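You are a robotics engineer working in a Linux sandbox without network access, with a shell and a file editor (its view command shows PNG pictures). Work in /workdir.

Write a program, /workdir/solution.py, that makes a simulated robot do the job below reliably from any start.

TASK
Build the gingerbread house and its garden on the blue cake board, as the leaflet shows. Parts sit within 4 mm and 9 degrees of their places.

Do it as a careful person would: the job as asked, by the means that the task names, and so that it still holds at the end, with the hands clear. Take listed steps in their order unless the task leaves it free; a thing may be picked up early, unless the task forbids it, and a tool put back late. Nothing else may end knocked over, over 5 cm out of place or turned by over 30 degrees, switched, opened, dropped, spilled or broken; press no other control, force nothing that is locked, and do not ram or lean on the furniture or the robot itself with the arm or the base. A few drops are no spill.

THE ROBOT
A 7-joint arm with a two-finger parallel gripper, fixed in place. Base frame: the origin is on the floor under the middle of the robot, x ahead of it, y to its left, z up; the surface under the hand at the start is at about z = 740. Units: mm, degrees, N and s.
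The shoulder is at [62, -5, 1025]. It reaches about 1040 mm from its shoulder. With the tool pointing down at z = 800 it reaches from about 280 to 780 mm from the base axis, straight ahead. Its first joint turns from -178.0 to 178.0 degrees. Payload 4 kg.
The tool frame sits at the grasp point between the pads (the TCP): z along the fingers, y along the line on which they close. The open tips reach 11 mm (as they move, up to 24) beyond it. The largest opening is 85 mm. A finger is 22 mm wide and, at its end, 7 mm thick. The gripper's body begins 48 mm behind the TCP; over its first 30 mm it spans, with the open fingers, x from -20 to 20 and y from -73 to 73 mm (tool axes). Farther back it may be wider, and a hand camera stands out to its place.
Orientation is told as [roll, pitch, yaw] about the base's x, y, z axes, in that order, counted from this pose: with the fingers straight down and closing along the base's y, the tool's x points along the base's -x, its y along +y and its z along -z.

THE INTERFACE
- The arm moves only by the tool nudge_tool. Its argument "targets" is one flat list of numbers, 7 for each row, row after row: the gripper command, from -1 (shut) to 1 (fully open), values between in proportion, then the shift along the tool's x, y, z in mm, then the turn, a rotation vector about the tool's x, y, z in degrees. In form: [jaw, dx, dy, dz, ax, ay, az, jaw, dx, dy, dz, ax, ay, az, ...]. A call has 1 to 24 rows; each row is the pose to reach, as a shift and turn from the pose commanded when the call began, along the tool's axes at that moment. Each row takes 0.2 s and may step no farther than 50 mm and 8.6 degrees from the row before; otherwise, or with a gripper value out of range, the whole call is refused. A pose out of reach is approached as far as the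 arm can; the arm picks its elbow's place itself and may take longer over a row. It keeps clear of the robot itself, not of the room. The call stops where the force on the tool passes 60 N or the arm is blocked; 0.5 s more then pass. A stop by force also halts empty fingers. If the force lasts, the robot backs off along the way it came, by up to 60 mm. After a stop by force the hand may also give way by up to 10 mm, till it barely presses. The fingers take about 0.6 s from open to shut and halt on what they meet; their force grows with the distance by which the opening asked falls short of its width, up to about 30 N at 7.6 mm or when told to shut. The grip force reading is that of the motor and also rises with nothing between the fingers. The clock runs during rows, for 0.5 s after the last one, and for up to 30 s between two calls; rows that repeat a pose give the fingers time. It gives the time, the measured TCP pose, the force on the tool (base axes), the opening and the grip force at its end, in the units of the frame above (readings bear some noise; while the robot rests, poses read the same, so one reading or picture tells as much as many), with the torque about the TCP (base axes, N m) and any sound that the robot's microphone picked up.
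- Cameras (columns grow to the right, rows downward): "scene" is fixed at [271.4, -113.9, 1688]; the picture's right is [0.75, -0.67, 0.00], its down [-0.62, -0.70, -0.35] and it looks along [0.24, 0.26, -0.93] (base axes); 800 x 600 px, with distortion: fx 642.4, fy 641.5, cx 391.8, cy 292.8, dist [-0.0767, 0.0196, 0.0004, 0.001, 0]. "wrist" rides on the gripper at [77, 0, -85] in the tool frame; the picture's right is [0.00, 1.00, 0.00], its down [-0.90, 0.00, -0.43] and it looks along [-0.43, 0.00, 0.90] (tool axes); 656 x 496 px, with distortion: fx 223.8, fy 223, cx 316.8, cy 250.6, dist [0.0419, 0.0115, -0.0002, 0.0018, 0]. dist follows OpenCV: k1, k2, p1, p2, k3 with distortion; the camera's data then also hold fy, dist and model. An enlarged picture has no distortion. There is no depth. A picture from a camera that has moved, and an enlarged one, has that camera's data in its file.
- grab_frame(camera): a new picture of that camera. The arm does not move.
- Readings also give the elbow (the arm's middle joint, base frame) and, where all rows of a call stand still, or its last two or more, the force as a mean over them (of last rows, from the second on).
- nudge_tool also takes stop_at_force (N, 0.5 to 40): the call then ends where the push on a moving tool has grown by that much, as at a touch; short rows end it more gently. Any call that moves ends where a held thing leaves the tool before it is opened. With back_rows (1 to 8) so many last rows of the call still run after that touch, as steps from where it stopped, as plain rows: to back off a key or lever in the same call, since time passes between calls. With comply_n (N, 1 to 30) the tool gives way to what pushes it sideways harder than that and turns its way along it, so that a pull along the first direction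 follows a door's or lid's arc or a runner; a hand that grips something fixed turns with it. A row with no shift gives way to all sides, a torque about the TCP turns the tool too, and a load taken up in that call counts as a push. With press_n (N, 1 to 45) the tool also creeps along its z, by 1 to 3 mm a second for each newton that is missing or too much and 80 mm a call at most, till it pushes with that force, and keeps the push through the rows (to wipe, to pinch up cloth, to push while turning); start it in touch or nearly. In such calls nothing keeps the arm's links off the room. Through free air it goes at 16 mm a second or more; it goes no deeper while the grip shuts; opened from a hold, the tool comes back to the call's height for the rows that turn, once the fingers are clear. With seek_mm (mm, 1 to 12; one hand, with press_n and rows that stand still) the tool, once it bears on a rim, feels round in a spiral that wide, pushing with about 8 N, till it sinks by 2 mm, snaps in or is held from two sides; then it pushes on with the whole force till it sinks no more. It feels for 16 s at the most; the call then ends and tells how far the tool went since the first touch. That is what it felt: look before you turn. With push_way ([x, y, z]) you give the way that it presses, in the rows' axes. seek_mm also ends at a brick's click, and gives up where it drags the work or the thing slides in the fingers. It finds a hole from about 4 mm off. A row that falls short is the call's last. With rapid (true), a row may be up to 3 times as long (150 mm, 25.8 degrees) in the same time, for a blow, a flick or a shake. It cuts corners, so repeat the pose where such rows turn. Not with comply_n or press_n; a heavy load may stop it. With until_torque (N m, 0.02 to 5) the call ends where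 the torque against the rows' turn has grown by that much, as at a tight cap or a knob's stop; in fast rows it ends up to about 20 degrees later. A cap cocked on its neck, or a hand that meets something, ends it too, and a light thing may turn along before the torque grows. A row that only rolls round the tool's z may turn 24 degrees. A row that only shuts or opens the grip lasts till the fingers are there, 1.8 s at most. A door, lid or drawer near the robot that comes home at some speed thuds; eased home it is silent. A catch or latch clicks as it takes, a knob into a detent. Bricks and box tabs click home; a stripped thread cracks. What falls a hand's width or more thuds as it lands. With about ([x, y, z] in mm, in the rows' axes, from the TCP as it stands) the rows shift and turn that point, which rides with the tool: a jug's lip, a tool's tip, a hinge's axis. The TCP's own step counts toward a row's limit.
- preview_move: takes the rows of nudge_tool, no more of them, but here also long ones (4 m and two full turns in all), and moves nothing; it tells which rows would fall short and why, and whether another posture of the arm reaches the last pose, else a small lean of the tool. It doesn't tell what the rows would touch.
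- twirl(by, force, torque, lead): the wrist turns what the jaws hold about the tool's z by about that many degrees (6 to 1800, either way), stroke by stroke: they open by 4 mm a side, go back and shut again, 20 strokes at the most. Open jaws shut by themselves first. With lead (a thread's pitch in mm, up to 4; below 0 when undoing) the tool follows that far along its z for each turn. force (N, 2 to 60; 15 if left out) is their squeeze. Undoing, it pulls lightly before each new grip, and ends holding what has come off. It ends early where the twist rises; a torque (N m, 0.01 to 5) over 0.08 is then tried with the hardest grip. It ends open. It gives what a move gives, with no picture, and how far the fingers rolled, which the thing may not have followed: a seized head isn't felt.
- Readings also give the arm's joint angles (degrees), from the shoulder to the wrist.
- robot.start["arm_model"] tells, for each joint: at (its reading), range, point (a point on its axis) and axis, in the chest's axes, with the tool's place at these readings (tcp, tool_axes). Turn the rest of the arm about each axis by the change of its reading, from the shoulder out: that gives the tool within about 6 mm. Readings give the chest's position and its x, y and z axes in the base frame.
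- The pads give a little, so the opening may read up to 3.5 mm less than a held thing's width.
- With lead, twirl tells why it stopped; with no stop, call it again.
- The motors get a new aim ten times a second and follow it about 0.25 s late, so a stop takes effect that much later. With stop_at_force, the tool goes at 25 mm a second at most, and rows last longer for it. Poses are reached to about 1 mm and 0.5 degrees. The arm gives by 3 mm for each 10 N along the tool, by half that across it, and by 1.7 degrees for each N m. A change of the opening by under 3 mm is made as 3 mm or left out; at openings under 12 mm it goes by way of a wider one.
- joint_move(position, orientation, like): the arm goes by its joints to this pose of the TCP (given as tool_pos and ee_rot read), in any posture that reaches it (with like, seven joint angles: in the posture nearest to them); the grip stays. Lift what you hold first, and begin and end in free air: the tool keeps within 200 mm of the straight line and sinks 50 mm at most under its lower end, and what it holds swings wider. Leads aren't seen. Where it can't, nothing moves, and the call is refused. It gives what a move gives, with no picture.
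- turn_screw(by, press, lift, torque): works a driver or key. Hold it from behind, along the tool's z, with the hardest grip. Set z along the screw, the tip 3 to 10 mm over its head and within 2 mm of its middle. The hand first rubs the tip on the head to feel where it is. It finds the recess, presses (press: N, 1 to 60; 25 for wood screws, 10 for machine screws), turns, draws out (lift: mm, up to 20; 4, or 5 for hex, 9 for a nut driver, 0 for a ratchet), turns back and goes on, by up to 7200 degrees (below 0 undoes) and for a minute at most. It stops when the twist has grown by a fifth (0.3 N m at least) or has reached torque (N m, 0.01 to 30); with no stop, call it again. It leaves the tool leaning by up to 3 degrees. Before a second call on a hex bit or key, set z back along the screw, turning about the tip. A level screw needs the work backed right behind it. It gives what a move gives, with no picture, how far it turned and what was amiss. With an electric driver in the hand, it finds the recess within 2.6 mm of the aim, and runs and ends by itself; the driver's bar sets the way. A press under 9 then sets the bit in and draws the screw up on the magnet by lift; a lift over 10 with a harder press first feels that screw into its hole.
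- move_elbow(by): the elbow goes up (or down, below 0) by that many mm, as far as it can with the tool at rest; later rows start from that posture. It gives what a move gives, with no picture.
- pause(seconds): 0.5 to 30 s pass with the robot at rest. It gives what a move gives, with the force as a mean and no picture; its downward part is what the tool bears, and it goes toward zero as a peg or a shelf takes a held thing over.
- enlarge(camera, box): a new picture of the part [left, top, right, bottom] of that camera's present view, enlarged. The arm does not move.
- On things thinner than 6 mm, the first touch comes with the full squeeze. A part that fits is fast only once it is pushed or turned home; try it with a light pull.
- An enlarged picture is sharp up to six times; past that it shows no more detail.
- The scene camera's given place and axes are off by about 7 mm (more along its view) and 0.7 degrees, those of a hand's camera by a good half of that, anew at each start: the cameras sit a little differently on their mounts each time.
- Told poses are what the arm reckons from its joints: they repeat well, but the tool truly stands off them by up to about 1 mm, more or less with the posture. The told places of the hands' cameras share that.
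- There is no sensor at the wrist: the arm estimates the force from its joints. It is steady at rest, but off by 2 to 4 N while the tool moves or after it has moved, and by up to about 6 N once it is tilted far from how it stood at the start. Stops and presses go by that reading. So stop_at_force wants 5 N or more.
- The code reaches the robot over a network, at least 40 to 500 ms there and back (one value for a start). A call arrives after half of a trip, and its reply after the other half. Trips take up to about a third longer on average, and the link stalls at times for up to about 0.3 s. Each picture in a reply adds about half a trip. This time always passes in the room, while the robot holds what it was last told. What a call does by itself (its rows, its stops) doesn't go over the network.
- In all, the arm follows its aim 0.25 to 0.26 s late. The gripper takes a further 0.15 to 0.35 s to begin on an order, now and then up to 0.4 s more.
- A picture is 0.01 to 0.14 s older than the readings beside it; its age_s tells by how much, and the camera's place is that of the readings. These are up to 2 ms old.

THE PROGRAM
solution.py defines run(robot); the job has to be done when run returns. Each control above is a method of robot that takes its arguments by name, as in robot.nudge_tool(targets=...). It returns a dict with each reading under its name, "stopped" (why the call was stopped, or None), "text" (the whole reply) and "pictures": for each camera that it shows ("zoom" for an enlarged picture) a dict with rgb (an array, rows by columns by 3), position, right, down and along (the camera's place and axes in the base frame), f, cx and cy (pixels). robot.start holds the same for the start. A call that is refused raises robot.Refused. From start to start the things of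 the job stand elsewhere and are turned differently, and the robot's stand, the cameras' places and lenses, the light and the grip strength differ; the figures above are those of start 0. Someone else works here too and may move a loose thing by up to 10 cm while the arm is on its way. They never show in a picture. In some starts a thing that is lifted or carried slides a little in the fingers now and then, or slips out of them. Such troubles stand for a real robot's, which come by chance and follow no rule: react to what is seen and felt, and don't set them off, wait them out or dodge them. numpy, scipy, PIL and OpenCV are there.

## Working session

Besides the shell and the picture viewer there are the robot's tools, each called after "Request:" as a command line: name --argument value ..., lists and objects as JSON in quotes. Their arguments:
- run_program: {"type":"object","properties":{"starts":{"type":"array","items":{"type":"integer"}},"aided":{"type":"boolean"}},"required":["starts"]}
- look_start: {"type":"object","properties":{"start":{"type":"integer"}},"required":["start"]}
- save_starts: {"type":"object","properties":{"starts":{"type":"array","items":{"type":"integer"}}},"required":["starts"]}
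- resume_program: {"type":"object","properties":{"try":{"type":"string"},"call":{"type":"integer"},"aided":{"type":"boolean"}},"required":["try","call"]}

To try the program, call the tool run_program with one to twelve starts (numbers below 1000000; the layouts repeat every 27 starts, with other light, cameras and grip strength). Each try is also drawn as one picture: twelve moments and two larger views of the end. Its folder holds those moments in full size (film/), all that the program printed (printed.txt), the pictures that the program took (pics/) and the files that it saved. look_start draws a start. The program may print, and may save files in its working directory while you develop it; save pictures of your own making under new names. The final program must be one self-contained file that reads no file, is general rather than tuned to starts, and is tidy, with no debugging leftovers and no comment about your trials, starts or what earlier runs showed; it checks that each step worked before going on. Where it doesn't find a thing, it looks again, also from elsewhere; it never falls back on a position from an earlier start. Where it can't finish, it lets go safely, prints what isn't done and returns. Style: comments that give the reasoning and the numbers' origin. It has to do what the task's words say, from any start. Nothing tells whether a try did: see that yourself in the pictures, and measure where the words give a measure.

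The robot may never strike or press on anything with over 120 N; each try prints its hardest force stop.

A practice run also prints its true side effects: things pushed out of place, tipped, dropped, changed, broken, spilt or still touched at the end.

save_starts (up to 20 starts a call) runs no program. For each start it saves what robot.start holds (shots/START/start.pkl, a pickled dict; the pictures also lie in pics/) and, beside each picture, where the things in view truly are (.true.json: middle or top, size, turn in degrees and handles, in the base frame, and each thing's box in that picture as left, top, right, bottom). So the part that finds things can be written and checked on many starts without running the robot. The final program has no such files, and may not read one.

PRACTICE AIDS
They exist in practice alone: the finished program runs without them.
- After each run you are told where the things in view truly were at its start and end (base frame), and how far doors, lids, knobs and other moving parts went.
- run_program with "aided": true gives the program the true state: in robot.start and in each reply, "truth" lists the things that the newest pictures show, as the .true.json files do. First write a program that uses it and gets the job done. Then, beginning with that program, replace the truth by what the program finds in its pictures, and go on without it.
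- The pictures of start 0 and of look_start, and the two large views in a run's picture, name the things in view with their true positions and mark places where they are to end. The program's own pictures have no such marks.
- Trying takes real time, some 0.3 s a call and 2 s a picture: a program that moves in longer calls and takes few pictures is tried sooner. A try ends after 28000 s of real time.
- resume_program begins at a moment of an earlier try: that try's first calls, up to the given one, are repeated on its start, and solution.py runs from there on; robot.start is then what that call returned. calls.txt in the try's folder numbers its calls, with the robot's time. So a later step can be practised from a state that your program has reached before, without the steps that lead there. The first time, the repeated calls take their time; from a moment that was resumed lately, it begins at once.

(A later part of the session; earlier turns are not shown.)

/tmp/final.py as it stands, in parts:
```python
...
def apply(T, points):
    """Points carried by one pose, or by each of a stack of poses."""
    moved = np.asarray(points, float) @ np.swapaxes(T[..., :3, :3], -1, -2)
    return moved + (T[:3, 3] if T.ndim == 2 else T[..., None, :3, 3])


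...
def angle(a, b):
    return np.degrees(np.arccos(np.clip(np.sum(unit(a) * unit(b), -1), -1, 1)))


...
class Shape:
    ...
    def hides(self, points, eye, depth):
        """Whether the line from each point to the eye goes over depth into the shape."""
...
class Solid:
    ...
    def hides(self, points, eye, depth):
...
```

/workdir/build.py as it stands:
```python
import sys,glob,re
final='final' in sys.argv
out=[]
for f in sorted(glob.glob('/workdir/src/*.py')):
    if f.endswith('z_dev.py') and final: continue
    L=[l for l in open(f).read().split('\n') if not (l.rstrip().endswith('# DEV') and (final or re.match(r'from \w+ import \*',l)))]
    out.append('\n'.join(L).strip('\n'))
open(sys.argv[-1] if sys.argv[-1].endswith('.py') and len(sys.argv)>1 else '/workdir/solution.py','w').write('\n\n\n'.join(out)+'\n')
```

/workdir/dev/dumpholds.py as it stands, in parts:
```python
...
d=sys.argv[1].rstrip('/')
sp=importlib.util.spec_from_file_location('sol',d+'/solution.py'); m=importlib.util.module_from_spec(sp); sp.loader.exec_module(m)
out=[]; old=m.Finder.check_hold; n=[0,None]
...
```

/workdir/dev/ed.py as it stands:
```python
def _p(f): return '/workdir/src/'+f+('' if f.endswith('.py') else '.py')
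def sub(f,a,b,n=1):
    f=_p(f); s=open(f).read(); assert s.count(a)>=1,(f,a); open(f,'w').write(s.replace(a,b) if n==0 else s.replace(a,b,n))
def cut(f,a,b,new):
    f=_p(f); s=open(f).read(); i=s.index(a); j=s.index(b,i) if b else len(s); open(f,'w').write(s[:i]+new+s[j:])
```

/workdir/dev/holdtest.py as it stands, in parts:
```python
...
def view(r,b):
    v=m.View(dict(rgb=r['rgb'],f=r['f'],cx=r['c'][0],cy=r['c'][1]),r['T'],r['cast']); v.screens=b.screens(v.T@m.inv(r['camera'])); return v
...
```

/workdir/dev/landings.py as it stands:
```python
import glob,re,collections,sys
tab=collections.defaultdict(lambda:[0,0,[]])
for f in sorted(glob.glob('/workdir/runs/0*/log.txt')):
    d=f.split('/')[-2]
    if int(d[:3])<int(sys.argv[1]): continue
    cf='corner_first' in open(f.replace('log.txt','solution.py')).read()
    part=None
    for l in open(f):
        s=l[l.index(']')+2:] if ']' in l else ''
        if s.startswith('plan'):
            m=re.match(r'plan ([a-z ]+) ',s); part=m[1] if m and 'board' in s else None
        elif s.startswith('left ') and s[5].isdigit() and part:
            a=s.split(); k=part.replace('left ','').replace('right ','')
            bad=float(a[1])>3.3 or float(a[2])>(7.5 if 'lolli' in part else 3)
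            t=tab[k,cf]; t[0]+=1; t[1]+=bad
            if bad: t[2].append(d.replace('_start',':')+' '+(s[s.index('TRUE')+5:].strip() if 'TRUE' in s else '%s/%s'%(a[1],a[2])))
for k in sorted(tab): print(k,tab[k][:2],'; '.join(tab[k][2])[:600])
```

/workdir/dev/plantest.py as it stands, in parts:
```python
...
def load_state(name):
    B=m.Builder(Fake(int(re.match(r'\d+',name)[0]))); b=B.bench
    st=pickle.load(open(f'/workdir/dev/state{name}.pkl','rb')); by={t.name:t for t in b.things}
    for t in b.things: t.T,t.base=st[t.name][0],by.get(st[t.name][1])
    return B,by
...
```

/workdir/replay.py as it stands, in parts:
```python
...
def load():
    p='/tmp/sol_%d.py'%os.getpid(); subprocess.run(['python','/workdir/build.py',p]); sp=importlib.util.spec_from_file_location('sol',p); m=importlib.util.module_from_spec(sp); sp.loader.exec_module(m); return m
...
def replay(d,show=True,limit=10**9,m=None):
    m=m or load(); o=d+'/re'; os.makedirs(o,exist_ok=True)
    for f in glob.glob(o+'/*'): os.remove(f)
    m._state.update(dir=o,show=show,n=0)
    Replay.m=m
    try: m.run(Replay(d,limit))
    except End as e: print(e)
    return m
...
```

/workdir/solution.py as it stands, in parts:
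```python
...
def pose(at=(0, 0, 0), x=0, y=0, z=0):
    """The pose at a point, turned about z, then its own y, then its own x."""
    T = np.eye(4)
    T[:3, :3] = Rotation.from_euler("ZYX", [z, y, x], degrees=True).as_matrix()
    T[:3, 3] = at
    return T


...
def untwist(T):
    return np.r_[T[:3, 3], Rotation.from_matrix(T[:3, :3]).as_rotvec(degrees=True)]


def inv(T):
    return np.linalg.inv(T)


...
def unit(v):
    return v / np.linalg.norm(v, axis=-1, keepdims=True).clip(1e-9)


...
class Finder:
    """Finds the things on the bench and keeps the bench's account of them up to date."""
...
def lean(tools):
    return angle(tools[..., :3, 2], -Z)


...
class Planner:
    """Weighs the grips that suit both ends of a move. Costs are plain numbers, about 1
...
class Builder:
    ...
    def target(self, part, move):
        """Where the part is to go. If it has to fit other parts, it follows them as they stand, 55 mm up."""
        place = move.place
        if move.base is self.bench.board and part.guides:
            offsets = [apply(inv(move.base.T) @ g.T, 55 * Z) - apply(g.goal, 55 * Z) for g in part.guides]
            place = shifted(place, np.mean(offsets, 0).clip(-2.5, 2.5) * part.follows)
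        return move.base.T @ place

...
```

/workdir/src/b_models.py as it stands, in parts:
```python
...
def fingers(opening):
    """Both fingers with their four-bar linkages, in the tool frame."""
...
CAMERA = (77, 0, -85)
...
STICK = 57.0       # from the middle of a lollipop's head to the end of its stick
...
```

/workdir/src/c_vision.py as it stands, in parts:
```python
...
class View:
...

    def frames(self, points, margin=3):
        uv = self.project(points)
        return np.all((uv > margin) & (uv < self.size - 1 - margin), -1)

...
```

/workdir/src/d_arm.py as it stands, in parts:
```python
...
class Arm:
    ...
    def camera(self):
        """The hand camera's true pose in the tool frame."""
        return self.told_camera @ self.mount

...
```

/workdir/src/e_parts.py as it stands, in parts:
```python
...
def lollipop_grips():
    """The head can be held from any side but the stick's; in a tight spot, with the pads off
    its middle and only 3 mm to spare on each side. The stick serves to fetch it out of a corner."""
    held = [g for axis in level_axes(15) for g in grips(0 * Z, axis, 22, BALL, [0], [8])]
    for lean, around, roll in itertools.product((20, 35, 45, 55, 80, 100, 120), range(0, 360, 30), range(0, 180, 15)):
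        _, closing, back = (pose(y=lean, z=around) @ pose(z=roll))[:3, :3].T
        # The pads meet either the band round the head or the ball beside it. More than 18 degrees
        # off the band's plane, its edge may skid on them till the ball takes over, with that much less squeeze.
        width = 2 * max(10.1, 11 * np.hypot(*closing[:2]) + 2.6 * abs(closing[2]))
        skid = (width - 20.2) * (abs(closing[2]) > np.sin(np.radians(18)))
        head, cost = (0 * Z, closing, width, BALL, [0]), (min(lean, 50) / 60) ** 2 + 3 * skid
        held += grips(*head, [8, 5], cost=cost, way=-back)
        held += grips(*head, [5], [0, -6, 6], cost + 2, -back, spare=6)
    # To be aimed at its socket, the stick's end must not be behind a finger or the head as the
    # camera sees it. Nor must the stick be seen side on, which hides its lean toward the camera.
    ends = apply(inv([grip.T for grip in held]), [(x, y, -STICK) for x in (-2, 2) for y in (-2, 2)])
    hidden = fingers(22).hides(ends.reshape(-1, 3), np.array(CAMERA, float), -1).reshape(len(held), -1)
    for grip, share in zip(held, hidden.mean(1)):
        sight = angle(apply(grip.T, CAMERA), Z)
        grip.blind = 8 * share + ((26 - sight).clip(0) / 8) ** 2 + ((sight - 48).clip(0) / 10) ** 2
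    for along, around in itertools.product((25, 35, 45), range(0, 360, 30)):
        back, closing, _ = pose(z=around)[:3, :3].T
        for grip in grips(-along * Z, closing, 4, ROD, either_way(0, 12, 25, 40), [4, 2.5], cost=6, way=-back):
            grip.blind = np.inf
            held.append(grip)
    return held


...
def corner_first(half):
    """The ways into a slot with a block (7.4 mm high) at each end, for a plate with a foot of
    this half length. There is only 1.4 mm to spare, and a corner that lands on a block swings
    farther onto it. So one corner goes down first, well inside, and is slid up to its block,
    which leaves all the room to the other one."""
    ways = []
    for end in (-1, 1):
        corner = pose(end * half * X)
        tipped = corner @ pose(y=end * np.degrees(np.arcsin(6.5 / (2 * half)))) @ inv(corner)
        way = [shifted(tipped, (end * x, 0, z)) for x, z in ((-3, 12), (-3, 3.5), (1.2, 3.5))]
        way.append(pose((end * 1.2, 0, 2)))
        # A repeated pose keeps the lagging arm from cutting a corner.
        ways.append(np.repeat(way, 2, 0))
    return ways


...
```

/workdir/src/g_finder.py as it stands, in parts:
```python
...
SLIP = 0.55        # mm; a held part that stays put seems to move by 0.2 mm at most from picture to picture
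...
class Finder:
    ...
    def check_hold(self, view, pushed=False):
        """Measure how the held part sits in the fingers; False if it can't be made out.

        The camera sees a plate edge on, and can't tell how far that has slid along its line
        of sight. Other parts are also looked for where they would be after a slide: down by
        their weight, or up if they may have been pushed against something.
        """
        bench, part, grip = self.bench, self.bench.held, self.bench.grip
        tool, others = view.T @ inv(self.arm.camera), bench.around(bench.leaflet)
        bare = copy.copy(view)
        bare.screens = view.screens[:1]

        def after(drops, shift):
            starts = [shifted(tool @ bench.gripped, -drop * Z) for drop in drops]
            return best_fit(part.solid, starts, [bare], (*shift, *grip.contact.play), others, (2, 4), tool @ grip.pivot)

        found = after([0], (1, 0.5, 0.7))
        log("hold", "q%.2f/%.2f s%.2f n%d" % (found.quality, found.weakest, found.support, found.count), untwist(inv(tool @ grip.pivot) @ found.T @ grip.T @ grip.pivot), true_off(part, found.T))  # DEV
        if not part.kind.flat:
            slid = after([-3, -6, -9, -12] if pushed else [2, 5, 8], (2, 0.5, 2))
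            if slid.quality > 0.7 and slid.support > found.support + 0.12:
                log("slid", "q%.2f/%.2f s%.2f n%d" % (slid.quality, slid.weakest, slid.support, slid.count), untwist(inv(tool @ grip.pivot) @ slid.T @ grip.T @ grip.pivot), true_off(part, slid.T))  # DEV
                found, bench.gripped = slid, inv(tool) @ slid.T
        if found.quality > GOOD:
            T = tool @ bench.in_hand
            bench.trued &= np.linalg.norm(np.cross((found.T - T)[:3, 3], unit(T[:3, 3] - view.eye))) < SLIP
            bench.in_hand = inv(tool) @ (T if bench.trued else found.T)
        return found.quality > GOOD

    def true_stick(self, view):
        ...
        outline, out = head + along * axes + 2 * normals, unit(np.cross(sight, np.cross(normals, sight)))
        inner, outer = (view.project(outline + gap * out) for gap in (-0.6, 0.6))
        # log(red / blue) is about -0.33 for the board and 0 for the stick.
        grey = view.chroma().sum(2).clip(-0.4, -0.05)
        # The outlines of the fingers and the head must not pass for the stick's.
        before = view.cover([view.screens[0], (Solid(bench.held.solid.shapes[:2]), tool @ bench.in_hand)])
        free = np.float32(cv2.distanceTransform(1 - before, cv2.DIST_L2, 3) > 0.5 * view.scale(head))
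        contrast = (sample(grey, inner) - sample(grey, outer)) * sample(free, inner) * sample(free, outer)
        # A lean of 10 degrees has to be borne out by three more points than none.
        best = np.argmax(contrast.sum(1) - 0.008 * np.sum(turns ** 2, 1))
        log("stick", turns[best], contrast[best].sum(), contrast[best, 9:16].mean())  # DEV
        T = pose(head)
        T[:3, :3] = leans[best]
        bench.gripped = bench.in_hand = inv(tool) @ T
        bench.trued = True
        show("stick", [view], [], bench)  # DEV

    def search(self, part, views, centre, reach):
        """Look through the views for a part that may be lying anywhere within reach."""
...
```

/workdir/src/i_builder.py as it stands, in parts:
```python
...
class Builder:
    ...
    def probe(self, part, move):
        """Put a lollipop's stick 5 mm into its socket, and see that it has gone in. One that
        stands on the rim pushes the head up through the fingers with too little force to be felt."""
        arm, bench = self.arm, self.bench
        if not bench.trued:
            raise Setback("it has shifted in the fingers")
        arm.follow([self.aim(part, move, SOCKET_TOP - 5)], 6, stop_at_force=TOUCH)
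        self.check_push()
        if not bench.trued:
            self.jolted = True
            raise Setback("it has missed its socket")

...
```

```bash
cd /workdir && python dev/landings.py 33; awk '/plan window gable/{c++} c==1' runs/044_start205/log.txt | cut -c1-210 | head -60
```

```text
('chimney', False) [4, 0] 
('chimney', True) [40, 0] 
('door gable', False) [6, 1] 033:71 [2.6 0.2 4. ] tilt 4
('door gable', True) [42, 2] 044:205 [ 0.4 -0.   3. ] tilt 4; 044:205 [-0.6  0.   3. ] tilt 4
('fence', False) [9, 3] 033:60 [-1.  -1.2  3.4] tilt 6; 033:60 [-0.9 -0.9  3.4] tilt 6; 033:60 [ 0.1 -0.   3.4] tilt 6
('fence', True) [80, 0] 
('figure', False) [3, 0] 
('figure', True) [41, 1] 041:140 [ 3.7 -0.8  2.1] tilt 11
('forked tree half', False) [5, 1] 033:71 [0.1 0.1 3. ] tilt 7
('forked tree half', True) [42, 2] 042:205 [-1.1 -0.2  3. ] tilt 7; 044:205 [-1.   0.8  3. ] tilt 7
('pointed tree half', False) [4, 0] 
('pointed tree half', True) [40, 0] 
('red lollipop', False) [5, 1] 033:71 [  80.9 -180.   -30.6] tilt 80
('red lollipop', True) [47, 2] 036:67 [  58.7 -201.2  -30.6] tilt 80; 042:202 [ -6.7   4.3 -17.5] tilt 102
('roof', False) [10, 0] 
('roof', True) [80, 0] 
('side piece', False) [10, 0] 
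('side piece', True) [81, 3] 037:104 [-0.1 -0.1  0. ] tilt 0; 039:102 [-0.3  2.3  0. ] tilt 0; 039:99 [0.5 1.3 0. ] tilt 0
('window gable', False) [7, 2] 033:71 [2.7 0.6 4. ] tilt 4; 033:71 [2.8 0.6 4. ] tilt 4
('window gable', True) [44, 4] 039:102 [-0.1  0.4  3. ] tilt 4; 039:81 [0.7 0.2 3. ] tilt 4; 040:116 [1.1 0.1 3. ] tilt 4; 044:205 [-0.1  0.   3. ] tilt 4
('yellow lollipop', False) [3, 0] 
('yellow lollipop', True) [43, 0] 
[77/23] plan window gable 0.03 board w 7.00 tilts 0.24 0.02
[90/23]    arm [602.4, 338.5, 896.5] [0.0, 0.0, -90.3] o18.1 g0.0 F[-0.1, -0.9, 0.9] q[28, 53, -11, 51, 9, 76, 53]   [ 0.46 -0.49 -0.19  0.24 -0.04  0.27]
[90/24] confirm window gable q0.98/0.97 s0.73 n121 at [603.4 337.8 750.2] ypr [89.9 -0.1 -0.1]
[90/24] take true-est [ 0.2  0.4 -0.2] tilt 0/0 yaw -90.0/90
[94/24]    arm [603.0, 337.7, 851.3] [0.0, 0.0, -90.3] o18.1 g0.0 F[-0.5, 0.6, 1.7] q[27, 55, -11, 55, 10, 70, 53]   [ 0.02 -0.27 -0.08  0.1  -0.08  0.24]
[95/24]    arm [603.1, 337.8, 851.6] [0.0, 0.1, -89.9] o6.9 g1.4 F[-0.4, 0.1, 1.9] q[27, 55, -11, 55, 10, 70, 53]   [ 0.11 -0.11 -0.37  0.09  0.02 -0.18]
[95/24] pinch 7.00 0.75 6.90 1.40
[96/24]    arm [603.1, 337.8, 851.7] [0.0, 0.1, -89.9] o18.1 g0.1 F[-0.3, 0.4, 1.9] q[27, 55, -11, 55, 10, 70, 53]   [ 0.09 -0.09 -0.39  0.08  0.02 -0.16]
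[97/24]    arm [603.1, 337.8, 851.6] [0.0, 0.1, -89.9] o6.9 g2.1 F[-0.5, 0.2, 2.0] q[27, 55, -11, 55, 10, 70, 53]   [ 0.07 -0.07 -0.22  0.08  0.02 -0.15]
[97/24] pinch 7.00 0.85 6.90 2.10
[101/24]    arm [627.8, 123.5, 883.3] [0.1, 0.0, -87.8] o6.9 g2.0 F[0.3, -0.2, 0.7] q[6, 46, -13, 70, 10, 66, 73]   [-0.68 -0.31  0.13 -0.19 -0.01 -0.2 ]
[101/24] hold q1.00/1.00 s0.67 n55 [-0.3   0.23  0.49 -0.15 -0.01  0.17] true-est [ 0.3  0.2 -0.5] tilt 0/0 yaw -88.0/92
[101/24] board q0.83/0.75 s0.56 n1422 at [537.3 121.2 754.1] ypr [-88.2  -0.    0. ]
[103/24]    arm [628.0, 124.2, 870.0] [0.1, 0.0, -87.8] o6.9 g2.2 F[0.9, 0.3, 1.2] q[6, 46, -13, 71, 10, 64, 73]   [-0.19 -0.07  0.54 -0.25 -0.01 -0.2 ]
[103/24] hold q1.00/1.00 s0.69 n60 [-0.22  0.12  0.57 -0.14  0.03  0.15] true-est [ 0.6 -0.3 -0.3] tilt 0/0 yaw -88.0/92
[103/24] board q0.85/0.77 s0.59 n1521 at [537.1 121.  754. ] ypr [-88.2  -0.   -0. ]
[103/24] off by 0.79 0.34
[107/24]    arm [628.2, 124.2, 856.8] [0.0, 0.0, -87.9] o6.9 g2.3 F[0.6, 2.3, 2.1] q[6, 47, -13, 71, 11, 62, 73]   [ 0.15  0.23 -0.88 -0.14  0.03 -0.14]
[107/24] seated 1.29 0.20
[108/24]    arm [628.2, 123.9, 855.6] [-0.1, 0.0, -87.9] o18.1 g0.1 F[-0.4, 1.2, 0.6] q[6, 47, -13, 72, 11, 62, 73]   [-0.18  0.17  0.49 -0.03  0.03 -0.13]
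[110/24]    arm [628.5, 123.9, 901.4] [0.0, 0.0, -87.9] o18.1 g0.1 F[1.7, 1.6, 1.5] q[6, 45, -14, 68, 10, 68, 73]   [-0.18  0.33 -0.41 -0.13  0.02 -0.12]
[110/25] MOVED gingerbread window gable [628.0, 124.0, 810.0] -88.00 4 pic 15
[114/25]    arm [634.1, 43.3, 897.2] [-0.1, -19.9, -140.1] o18.1 g0.0 F[1.3, 0.2, 2.2] q[11, 58, 3, 44, 7, 96, 31]   [0.16 0.37 0.08 0.13 0.1  0.09]
[114/25] board q0.88/0.72 s0.57 n1526 at [537.3 121.2 754. ] ypr [-88.2   0.   -0. ]
[114/25] board q0.76/0.61 s0.48 n490 at [537.4 121.  754. ] ypr [-88.2   0.   -0. ]
[114/26] study window gable q1.00/1.00 s0.85 n257 at [628.7 120.3 757.8] ypr [92.   4.1 -0.1] true-est [-0.   0.4 -0.7] tilt 4/4 yaw -88.0/92
[114/26] left 5.19 4.08 TRUE [-0.1  0.   3. ] tilt 4
[118/26]    arm [661.3, 51.7, 898.4] [-0.1, -20.1, -119.9] o18.1 g0.0 F[-0.9, 0.2, 0.2] q[13, 59, 1, 41, 14, 94, 48]   [ 0.46 -0.1   0.01  0.07 -0.1  -0.09]
[122/27]    arm [527.9, 73.1, 845.9] [0.0, 20.1, -120.2] o18.1 g0.0 F[-0.8, 0.8, 2.3] q[-16, 33, -19, 110, -14, 29, 73]   [-0.18  0.07 -0.16 -0.07  0.1   0.19]
[122/27] board q0.83/0.55 s0.52 n548 at [537.2 121.3 754. ] ypr [-88.2   0.   -0. ]
[122/27] board q0.81/0.64 s0.59 n519 at [537.  120.8 754. ] ypr [-88.2  -0.   -0. ]
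[122/28] study window gable q1.00/1.00 s0.85 n232 at [628.6 120.4 757.4] ypr [92.   4.1 -0. ] true-est [-0.1  0.5 -0.3] tilt 4/4 yaw -88.0/92
```

```bash
cd /workdir && cat > dev/entries.py <<'EOF'
"""replay a run with its own program: for each corner-first entry, which end went first and how the plate ended"""
import sys,os,importlib.util,numpy as np
sys.path.insert(0,'/workdir')
import replay as R
d=sys.argv[1].rstrip('/')
sp=importlib.util.spec_from_file_location('sol',d+'/solution.py'); m=importlib.util.module_from_spec(sp); sp.loader.exec_module(m)
old=m.Planner.entry; cur={}
def entry(self,part,target):
    w=old(self,part,target)
    if len(w)==8:
        P=m.inv(target)@w[0]@self.bench.in_hand
        tool=m.inv(target)@self.arm.T
        cur.update(part=part,target=target,end=-np.sign(P[2,0]),cam=np.sign(tool[0,0]),sq=self.arm.squeeze,tilt=m.lean(self.arm.T),
                   off=m.untwist(m.inv(target)@self.arm.T@self.bench.in_hand),rad=m.unit(target[:3,3]*[1,1,0])@target[:3,1],q=np.degrees(self.arm.q))
    return w
m.Planner.entry=entry
st=m.Finder.study
def study(self,part,views=()):
    st(self,part,views)
    if cur.get('part') is part:
        P=m.inv(cur['target'])@part.T
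        if P[0,0]<0: P=P@m.pose(z=180)
        e=m.untwist(P); cur['part']=None
        print(d[5:],'%-16s'%part.name,'end %+d cam %+d'%(cur['end'],cur['cam']),'sq %.1f tilt %2.0f radial %+.1f'%(cur['sq'],cur['tilt'],cur['rad']),'before y %+.1f yaw %+.1f'%(cur['off'][1],cur['off'][5]),'| after x*end %+.1f y %+.1f z %.1f roll %+.1f pitch*end %+.1f yaw %+.1f'%(e[0]*cur['end'],e[1],e[2],e[3],e[4]*cur['end'],e[5]),'BAD' if abs(e[4])>3 else '',flush=True)
m.Finder.study=study
R.replay(d,show=False,m=m)
EOF
ls -d runs/04[0-4]_* runs/039_* | grep -v 043 | xargs -P2 -n1 python dev/entries.py 2>/dev/null | grep "end [+-]" > /tmp/entries.txt; wc -l /tmp/entries.txt; grep BAD /tmp/entries.txt; echo; grep start205 /tmp/entries.txt
```

```text
Still running in the background as job /tmp/bash_jobs.1000/039e371a2121 (pid 27902).
```

```bash
cd /workdir && cat > /tmp/e.py <<'EOF'
import sys; sys.path.insert(0,'/workdir/dev')
from ed import *
sub('g_finder.py','''        # A lean of 10 degrees has to be borne out by three more points than none.
        best = np.argmax(contrast.sum(1) - 0.008 * np.sum(turns ** 2, 1))
''','''        # A point on a clear edge gives 0.3. Under five of them tell nothing, and the least lean is the likeliest.
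        best = np.argmax(contrast.sum(1).clip(1.5) - 0.008 * np.sum(turns ** 2, 1))
''')
sub('g_finder.py','''            if slid.quality > 0.7 and slid.support > found.support + 0.12:
''','''            # A ball's outline tells too little of its distance to show a slide along the line of sight.
            plain = not part.kind.round or view.across(slid.T, found.T) > SLIP
            if plain and slid.quality > 0.7 and slid.support > found.support + 0.12:
''')
sub('g_finder.py','''            T = tool @ bench.in_hand
            bench.trued &= np.linalg.norm(np.cross((found.T - T)[:3, 3], unit(T[:3, 3] - view.eye))) < SLIP
            bench.in_hand = inv(tool) @ (T if bench.trued else found.T)
''','''            bench.trued &= view.across(found.T, tool @ bench.in_hand) < SLIP
            if not bench.trued:
                bench.in_hand = inv(tool) @ found.T
''')
sub('c_vision.py','''    def frames(self, points, margin=3):''','''    def across(self, A, B):
        """How far two poses are apart across the line of sight."""
        return np.linalg.norm(np.cross((A - B)[:3, 3], unit(A[:3, 3] - self.eye)))

    def frames(self, points, margin=3):''')
sub('i_builder.py','stick 5 mm into its socket','stick 8 mm into its socket')
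sub('i_builder.py','SOCKET_TOP - 5)','SOCKET_TOP - 8)')
cut('e_parts.py','''    # To be aimed at its socket, the stick's end must not''','''    for along, around in''','''    # To be aimed at its socket, the stick's end must not be behind a finger or the head as the
    # camera sees it; it comes out from behind the head at 14 degrees off the stick's line. Nor must
    # the stick be seen side on, which hides its lean toward the camera.
    ends = apply(inv([grip.T for grip in held]), [(x, y, -STICK) for x in (-2, 2) for y in (-2, 2)])
    hidden = fingers(22).hides(ends.reshape(-1, 3), np.array(CAMERA, float), -1).reshape(len(held), -1)
    for grip, share in zip(held, hidden.mean(1)):
        sight = angle(apply(grip.T, CAMERA), Z)
        grip.blind = 8 * share + min(((24 - sight).clip(0) / 4) ** 2, 8) + ((sight - 48).clip(0) / 10) ** 2
''')
EOF
python /tmp/e.py && python build.py && python - <<'EOF'
import sys; sys.path.insert(0,'/workdir')
from replay import load
import numpy as np, collections
m=load()
G=[g for g in m.lollipop_grips() if g.width>10]
tab=collections.defaultdict(list)
for g in G:
    lean=round(m.angle(g.T[:3,2],-m.Z)); sight=m.angle(m.apply(g.T,m.CAMERA),m.Z)
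    if lean in (35,45,55) and g.cost+g.blind<5.5 and g.wide>g.width+8: tab[lean,round(g.width,1),round(sight),round(g.cost,1),round(g.blind,1)].append(1)
for k in sorted(tab): print(k,len(tab[k]))
EOF
```

```text
(35, np.float64(21.0), 49, np.float64(2.8), np.float64(0.0)) 24
(35, np.float64(21.0), 49, np.float64(3.7), np.float64(0.0)) 24
(35, np.float64(21.2), 42, np.float64(3.3), np.float64(0.0)) 24
(35, np.float64(21.2), 42, np.float64(4.2), np.float64(0.0)) 24
(35, np.float64(21.2), 55, np.float64(4.2), np.float64(0.5)) 24
(35, np.float64(21.2), 56, np.float64(3.3), np.float64(0.6)) 24
(35, np.float64(22.6), 70, np.float64(0.3), np.float64(4.6)) 24
(45, 20.2, 47, np.float64(1.5), np.float64(0.0)) 24
(45, 20.2, 48, np.float64(0.6), np.float64(0.0)) 24
(45, 20.2, 55, np.float64(1.5), np.float64(0.5)) 24
(45, 20.2, 56, np.float64(0.6), np.float64(0.6)) 24
(45, 20.2, 63, np.float64(0.6), np.float64(2.3)) 24
(45, 20.2, 63, np.float64(1.5), np.float64(2.2)) 24
(45, np.float64(20.6), 39, np.float64(2.6), np.float64(2.0)) 8
(55, 20.2, 45, np.float64(0.7), np.float64(0.0)) 24
(55, 20.2, 45, np.float64(1.6), np.float64(0.0)) 24
(55, 20.2, 54, np.float64(0.7), np.float64(0.4)) 24
(55, 20.2, 54, np.float64(1.6), np.float64(0.4)) 24
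(55, 20.2, 63, np.float64(0.7), np.float64(2.2)) 24
(55, 20.2, 63, np.float64(1.6), np.float64(2.1)) 24
(55, np.float64(22.0), 18, np.float64(0.7), np.float64(2.5)) 12
(55, np.float64(22.0), 18, np.float64(1.6), np.float64(1.9)) 12
(55, np.float64(22.6), 21, np.float64(0.7), np.float64(2.7)) 16
(55, np.float64(22.6), 21, np.float64(0.7), np.float64(4.7)) 8
(55, np.float64(22.6), 21, np.float64(1.6), np.float64(2.5)) 16
```

```bash
cd /workdir; wc -l /tmp/entries.txt; ps aux | grep entries | head -4 | cut -c1-200; grep BAD /tmp/entries.txt; echo; grep start205 /tmp/entries.txt
```

```text
101 /tmp/entries.txt
agent    27907  0.0  0.0   3528  2404 ?        S    04:28   0:00 xargs -P2 -n1 python dev/entries.py
agent    28349  0.0  0.0   4320  2676 ?        S    04:48   0:00 grep entries
039_start102 window gable     end +1 cam +1 sq 3.6 tilt 30 radial -1.0 before y +0.1 yaw -0.2 | after x*end -4.1 y -0.9 z 3.6 roll -0.2 pitch*end +4.1 yaw +0.1 BAD
039_start81 window gable     end +1 cam +1 sq 0.9 tilt  0 radial -1.0 before y +0.1 yaw -0.0 | after x*end -4.7 y -1.0 z 3.6 roll -0.3 pitch*end +4.2 yaw +0.1 BAD
040_start116 window gable     end +1 cam +1 sq 2.5 tilt 15 radial -0.9 before y +0.1 yaw +0.0 | after x*end -4.8 y +0.0 z 3.3 roll +0.1 pitch*end +4.1 yaw -0.0 BAD
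041_start140 figure           end +1 cam +1 sq 2.4 tilt 15 radial -0.9 before y +0.2 yaw +0.1 | after x*end -2.5 y +0.0 z 2.9 roll +0.4 pitch*end +10.4 yaw +0.0 BAD
```

```bash
cd /workdir && sleep 420; cat /tmp/bash_jobs.1000/039e371a2121/rc; wc -l /tmp/entries.txt; grep BAD /tmp/entries.txt | tail -n +5; python - <<'EOF'
import re,numpy as np,collections
T=collections.defaultdict(list)
for l in open('/tmp/entries.txt'):
    if 'BAD' in l: continue
    k=l.split(None,1)[1][:16].strip().replace('left ','').replace('right ','')
    r=float(re.search(r'radial (\S+)',l)[1]); x=float(re.search(r'x\*end (\S+)',l)[1]); cam=int(re.search(r'cam (\S+)',l)[1])*int(re.search(r'end (\S+)',l)[1])
    T[k,abs(r)>.7].append(x)
for k in sorted(T): print(k,len(T[k]),'mean %.1f sd %.1f'%(np.mean(T[k]),np.std(T[k])),min(T[k]),max(T[k]))
EOF
```

```text
152 /tmp/entries.txt
042_start205 forked tree half end +1 cam +1 sq 3.3 tilt  0 radial -0.9 before y +0.4 yaw +0.2 | after x*end -3.0 y -0.2 z 4.0 roll -0.0 pitch*end +7.2 yaw +0.4 BAD
044_start205 window gable     end +1 cam +1 sq 2.2 tilt  0 radial -1.0 before y -0.5 yaw +0.2 | after x*end -3.5 y -0.5 z 3.8 roll -0.1 pitch*end +4.1 yaw +0.2 BAD
044_start205 door gable       end +1 cam +1 sq 2.2 tilt  0 radial -1.0 before y -0.5 yaw +0.0 | after x*end -3.8 y -1.0 z 3.5 roll -0.2 pitch*end +4.0 yaw +0.1 BAD
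044_start205 door gable       end -1 cam -1 sq 2.7 tilt  0 radial +1.0 before y -0.0 yaw -0.0 | after x*end -3.3 y +0.2 z 3.4 roll -0.0 pitch*end +4.1 yaw -0.3 BAD
044_start205 forked tree half end +1 cam +1 sq 3.1 tilt  0 radial -0.9 before y +0.1 yaw -0.0 | after x*end -3.3 y -0.3 z 3.9 roll +0.0 pitch*end +7.2 yaw -0.4 BADcat: /tmp/bash_jobs.1000/039e371a2121/rc: No such file or directory
Traceback (most recent call last):
  File "<stdin>", line 6, in <module>
TypeError: 'NoneType' object is not subscriptable
```

```bash
cd /workdir && kill -- -$(cat /tmp/bash_jobs.1000/039e371a2121/pid) 2>/dev/null; cat > /tmp/e.py <<'EOF'
import sys; sys.path.insert(0,'/workdir/dev')
from ed import *
sub('e_parts.py','''farther onto it. So one corner goes down first, well inside, and is slid up to its block,
    which leaves all the room to the other one."""''','''farther onto it. So one corner goes down first, 1.2 mm inside, and is slid up to its block,
    which leaves all the room to the other one. Any farther inside, and the other corner would
    be over its block if the rails held the foot back."""''')
sub('e_parts.py','((-3, 12), (-3, 3.5), (1.2, 3.5))','((-1.2, 12), (-1.2, 3.5), (1.2, 3.5))')
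EOF
python /tmp/e.py && python build.py && python - <<'EOF'
import re,numpy as np,collections
T=collections.defaultdict(list)
for l in open('/tmp/entries.txt'):
    if 'BAD' in l or 'yaw' not in l.split('|')[-1] or '|' not in l: continue
    k=l.split(None,1)[1][:16].strip().replace('left ','').replace('right ','')
    r=float(re.search(r'radial (\S+)',l)[1]); x=float(re.search(r'x\*end (\S+)',l)[1])
    T[k,abs(r)>.7].append(x)
for k in sorted(T): print(k,len(T[k]),'mean %.1f sd %.1f'%(np.mean(T[k]),np.std(T[k])),min(T[k]),max(T[k]))
EOF
ls dev/state*; sed -n 1,40p dev/plantest.py
```

```text
('door gable', False) 7 mean -0.2 sd 0.7 -1.1 0.7
('door gable', True) 17 mean -0.4 sd 0.3 -0.7 0.1
('fence', False) 13 mean -0.3 sd 0.6 -0.7 0.9
('fence', True) 34 mean -0.3 sd 0.5 -1.1 0.8
('figure', False) 7 mean -0.9 sd 0.2 -1.3 -0.7
('figure', True) 17 mean -1.1 sd 0.4 -1.7 -0.5
('forked tree half', False) 7 mean -0.3 sd 0.5 -0.8 0.5
('forked tree half', True) 17 mean -0.5 sd 0.2 -0.8 0.0
('window gable', False) 7 mean 0.1 sd 0.4 -0.5 0.5
('window gable', True) 17 mean -0.3 sd 0.3 -0.8 0.2
dev/state0.pkl
dev/state1.pkl
dev/state10.pkl
dev/state12.pkl
dev/state13.pkl
dev/state14.pkl
dev/state15.pkl
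dev/state17.pkl
dev/state17b.pkl
dev/state18.pkl
dev/state2.pkl
dev/state20.pkl
dev/state20b.pkl
dev/state22.pkl
dev/state24.pkl
dev/state3.pkl
dev/state4.pkl
dev/state5.pkl
dev/state7.pkl
dev/state8.pkl
dev/state9.pkl
import sys,time,re; sys.path.insert(0,'/workdir')
from replay import *
m=load(); m._state['dir']='/tmp'
class Fake:
    Refused=Exception
    def __init__(s,n): s.start=pickle.load(open(f'/workdir/shots/{n}/start.pkl','rb'))
def load_state(name):
    B=m.Builder(Fake(int(re.match(r'\d+',name)[0]))); b=B.bench
    st=pickle.load(open(f'/workdir/dev/state{name}.pkl','rb')); by={t.name:t for t in b.things}
    for t in b.things: t.T,t.base=st[t.name][0],by.get(st[t.name][1])
    return B,by
def test(n):
    B,by=load_state(n); b=B.bench; P=B.planner; out=[]; t0=time.time()
    for p in b.parts:
        s=''
        for k in range(4):
            if p.T is None: s+='LOST'; break
            if b.in_place(p): break
            if p.base is p.holder and p.kind.flat: s='.'; break
            mv=P.plan(p); c=mv.cost; o=P.hindrance(p,c)
            if o:
                mv=P.aside(o); o.T=mv.base.T@mv.place; s+='(%s%.0f)'%(o.name[:3],mv.cost); continue
            if not mv: s+='FAIL'; break
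            s+='%.0f'%c+('s' if mv.grip.width==4 else '')+('' if mv.base is b.board else '>')
            p.T=mv.base.T@mv.place
        out.append(s); p.T,p.base=b.board.T@p.goal,b.board
    print('%3s'%n,' '.join('%3s'%o for o in out),' %.0fs'%(time.time()-t0),flush=True)
if __name__=='__main__':
    for n in sys.argv[1:]: test(n)
```

```bash
cd /workdir && rm -f /tmp/log.txt; (timeout 560 python dev/plantest.py 0 4 5 8 13 14 15 > /tmp/p1.txt &  timeout 560 python dev/plantest.py 17 17b 18 20 20b 22 24 > /tmp/p2.txt; wait); cat /tmp/p1.txt /tmp/p2.txt; grep "lollipop" /tmp/log.txt | grep -v "w 22 " | cut -d' ' -f3- | sort | awk '{$3=sprintf("%.0f",$3)}1' | head -50
```

```text
  0   .   .   .   .   1   1 16>7   .   . 18>9   0   .   .   .  36s
  4   .   .   .   .   3   1   6   .   .   0   0   . FAIL   0  7s
  5   .   .   .   .   1   2   3   .   .   0   8   .   .   .  20s
  8   .   .   .   .   2   1   0   .   .   0 15>9   .   .   .  30s
 13   .   .   .   .   1   2   0   .   .  15   0   .   .   .  16s
 14   .   .   .   .   2   1 LOST   .   .   0 15>8   .   .   .  20s
 15   .   .   .   .   2   1   0   .   .   0 18>8   .   .   .  15s
 17   .   .   .   .   1   2 LOST   .   . 17>9 14>8   .   .   .  62s
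17b                                         FAIL   .   .   .  30s
 18   .   .   .   .   1   1   0   .   .   0  11   .   .   .  17s
 20   .   .   .   .   4   1   1   .   .   0   0   . LOST LOST  6s
20b                         12>5   .   .  15   0   .   .   .  20s
 22   .   .   .   .   2   2   0   .   .   0 19>8   .   .   .  32s
 24   .   .   .   .   3   2   0   .   . (yel6)16   7   .   .   .  35s
red lollipop 0 board w 22.55 tilts 17.62 20.03
red lollipop 15 board w 20.58 tilts 45.13 44.99
red lollipop 15 board w 20.20 tilts 59.47 55.00
red lollipop 16 board w 20.20 tilts 37.54 55.00
red lollipop 16 board w 20.20 tilts 37.54 55.00
red lollipop 17 flat holder w 22.60 tilts 6.40 19.08
red lollipop 18 flat holder w 20.20 tilts 8.70 0.92
red lollipop 31 flat holder w 4 tilts 2.69 2.92
red lollipop 9 board w 22.00 tilts 25.92 54.94
red lollipop 9 board w 20.20 tilts 37.71 55.02
yellow lollipop 0 board w 22.55 tilts 20.00 19.98
yellow lollipop 12 board w 22.00 tilts 60.08 19.95
yellow lollipop 14 flat holder w 22.00 tilts 6.76 0.92
yellow lollipop 15 flat holder w 22.00 tilts 4.82 19.08
yellow lollipop 15 flat holder w 22.60 tilts 0.38 0.92
yellow lollipop 18 flat holder w 22.60 tilts 7.68 19.08
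yellow lollipop 19 flat holder w 22.00 tilts 29.92 19.08
yellow lollipop 7 board w 22.00 tilts 25.92 55.00
yellow lollipop 8 board w 22.00 tilts 25.92 54.96
yellow lollipop 8 board w 22.00 tilts 25.92 54.94
yellow lollipop 8 board w 22.00 tilts 25.92 55.02
yellow lollipop 8 board w 22.00 tilts 25.92 54.94
yellow lollipop 8 board w 20.20 tilts 37.36 55.03
yellow lollipop 9 board w 20.20 tilts 37.71 54.98
```

```bash
cd /workdir && python - <<'EOF'
import sys; sys.path.insert(0,'/workdir/dev')
from plantest import *
B,by=load_state('4'); p=by['left fence']; print(np.round(m.inv(by['flat holder'].T)@p.T,2), p.base and p.base.name)
EOF
ls -la dev/state4.pkl; cp -r src bak/src_045
```

```text
[[   0.45   -0.89   -0.08 -340.57]
 [   0.81    0.45   -0.38 -345.66]
 [   0.38    0.11    0.92  -26.54]
 [   0.      0.      0.      1.  ]] None
-rw-r--r-- 1 agent agent 3325 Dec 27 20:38 dev/state4.pkl
```

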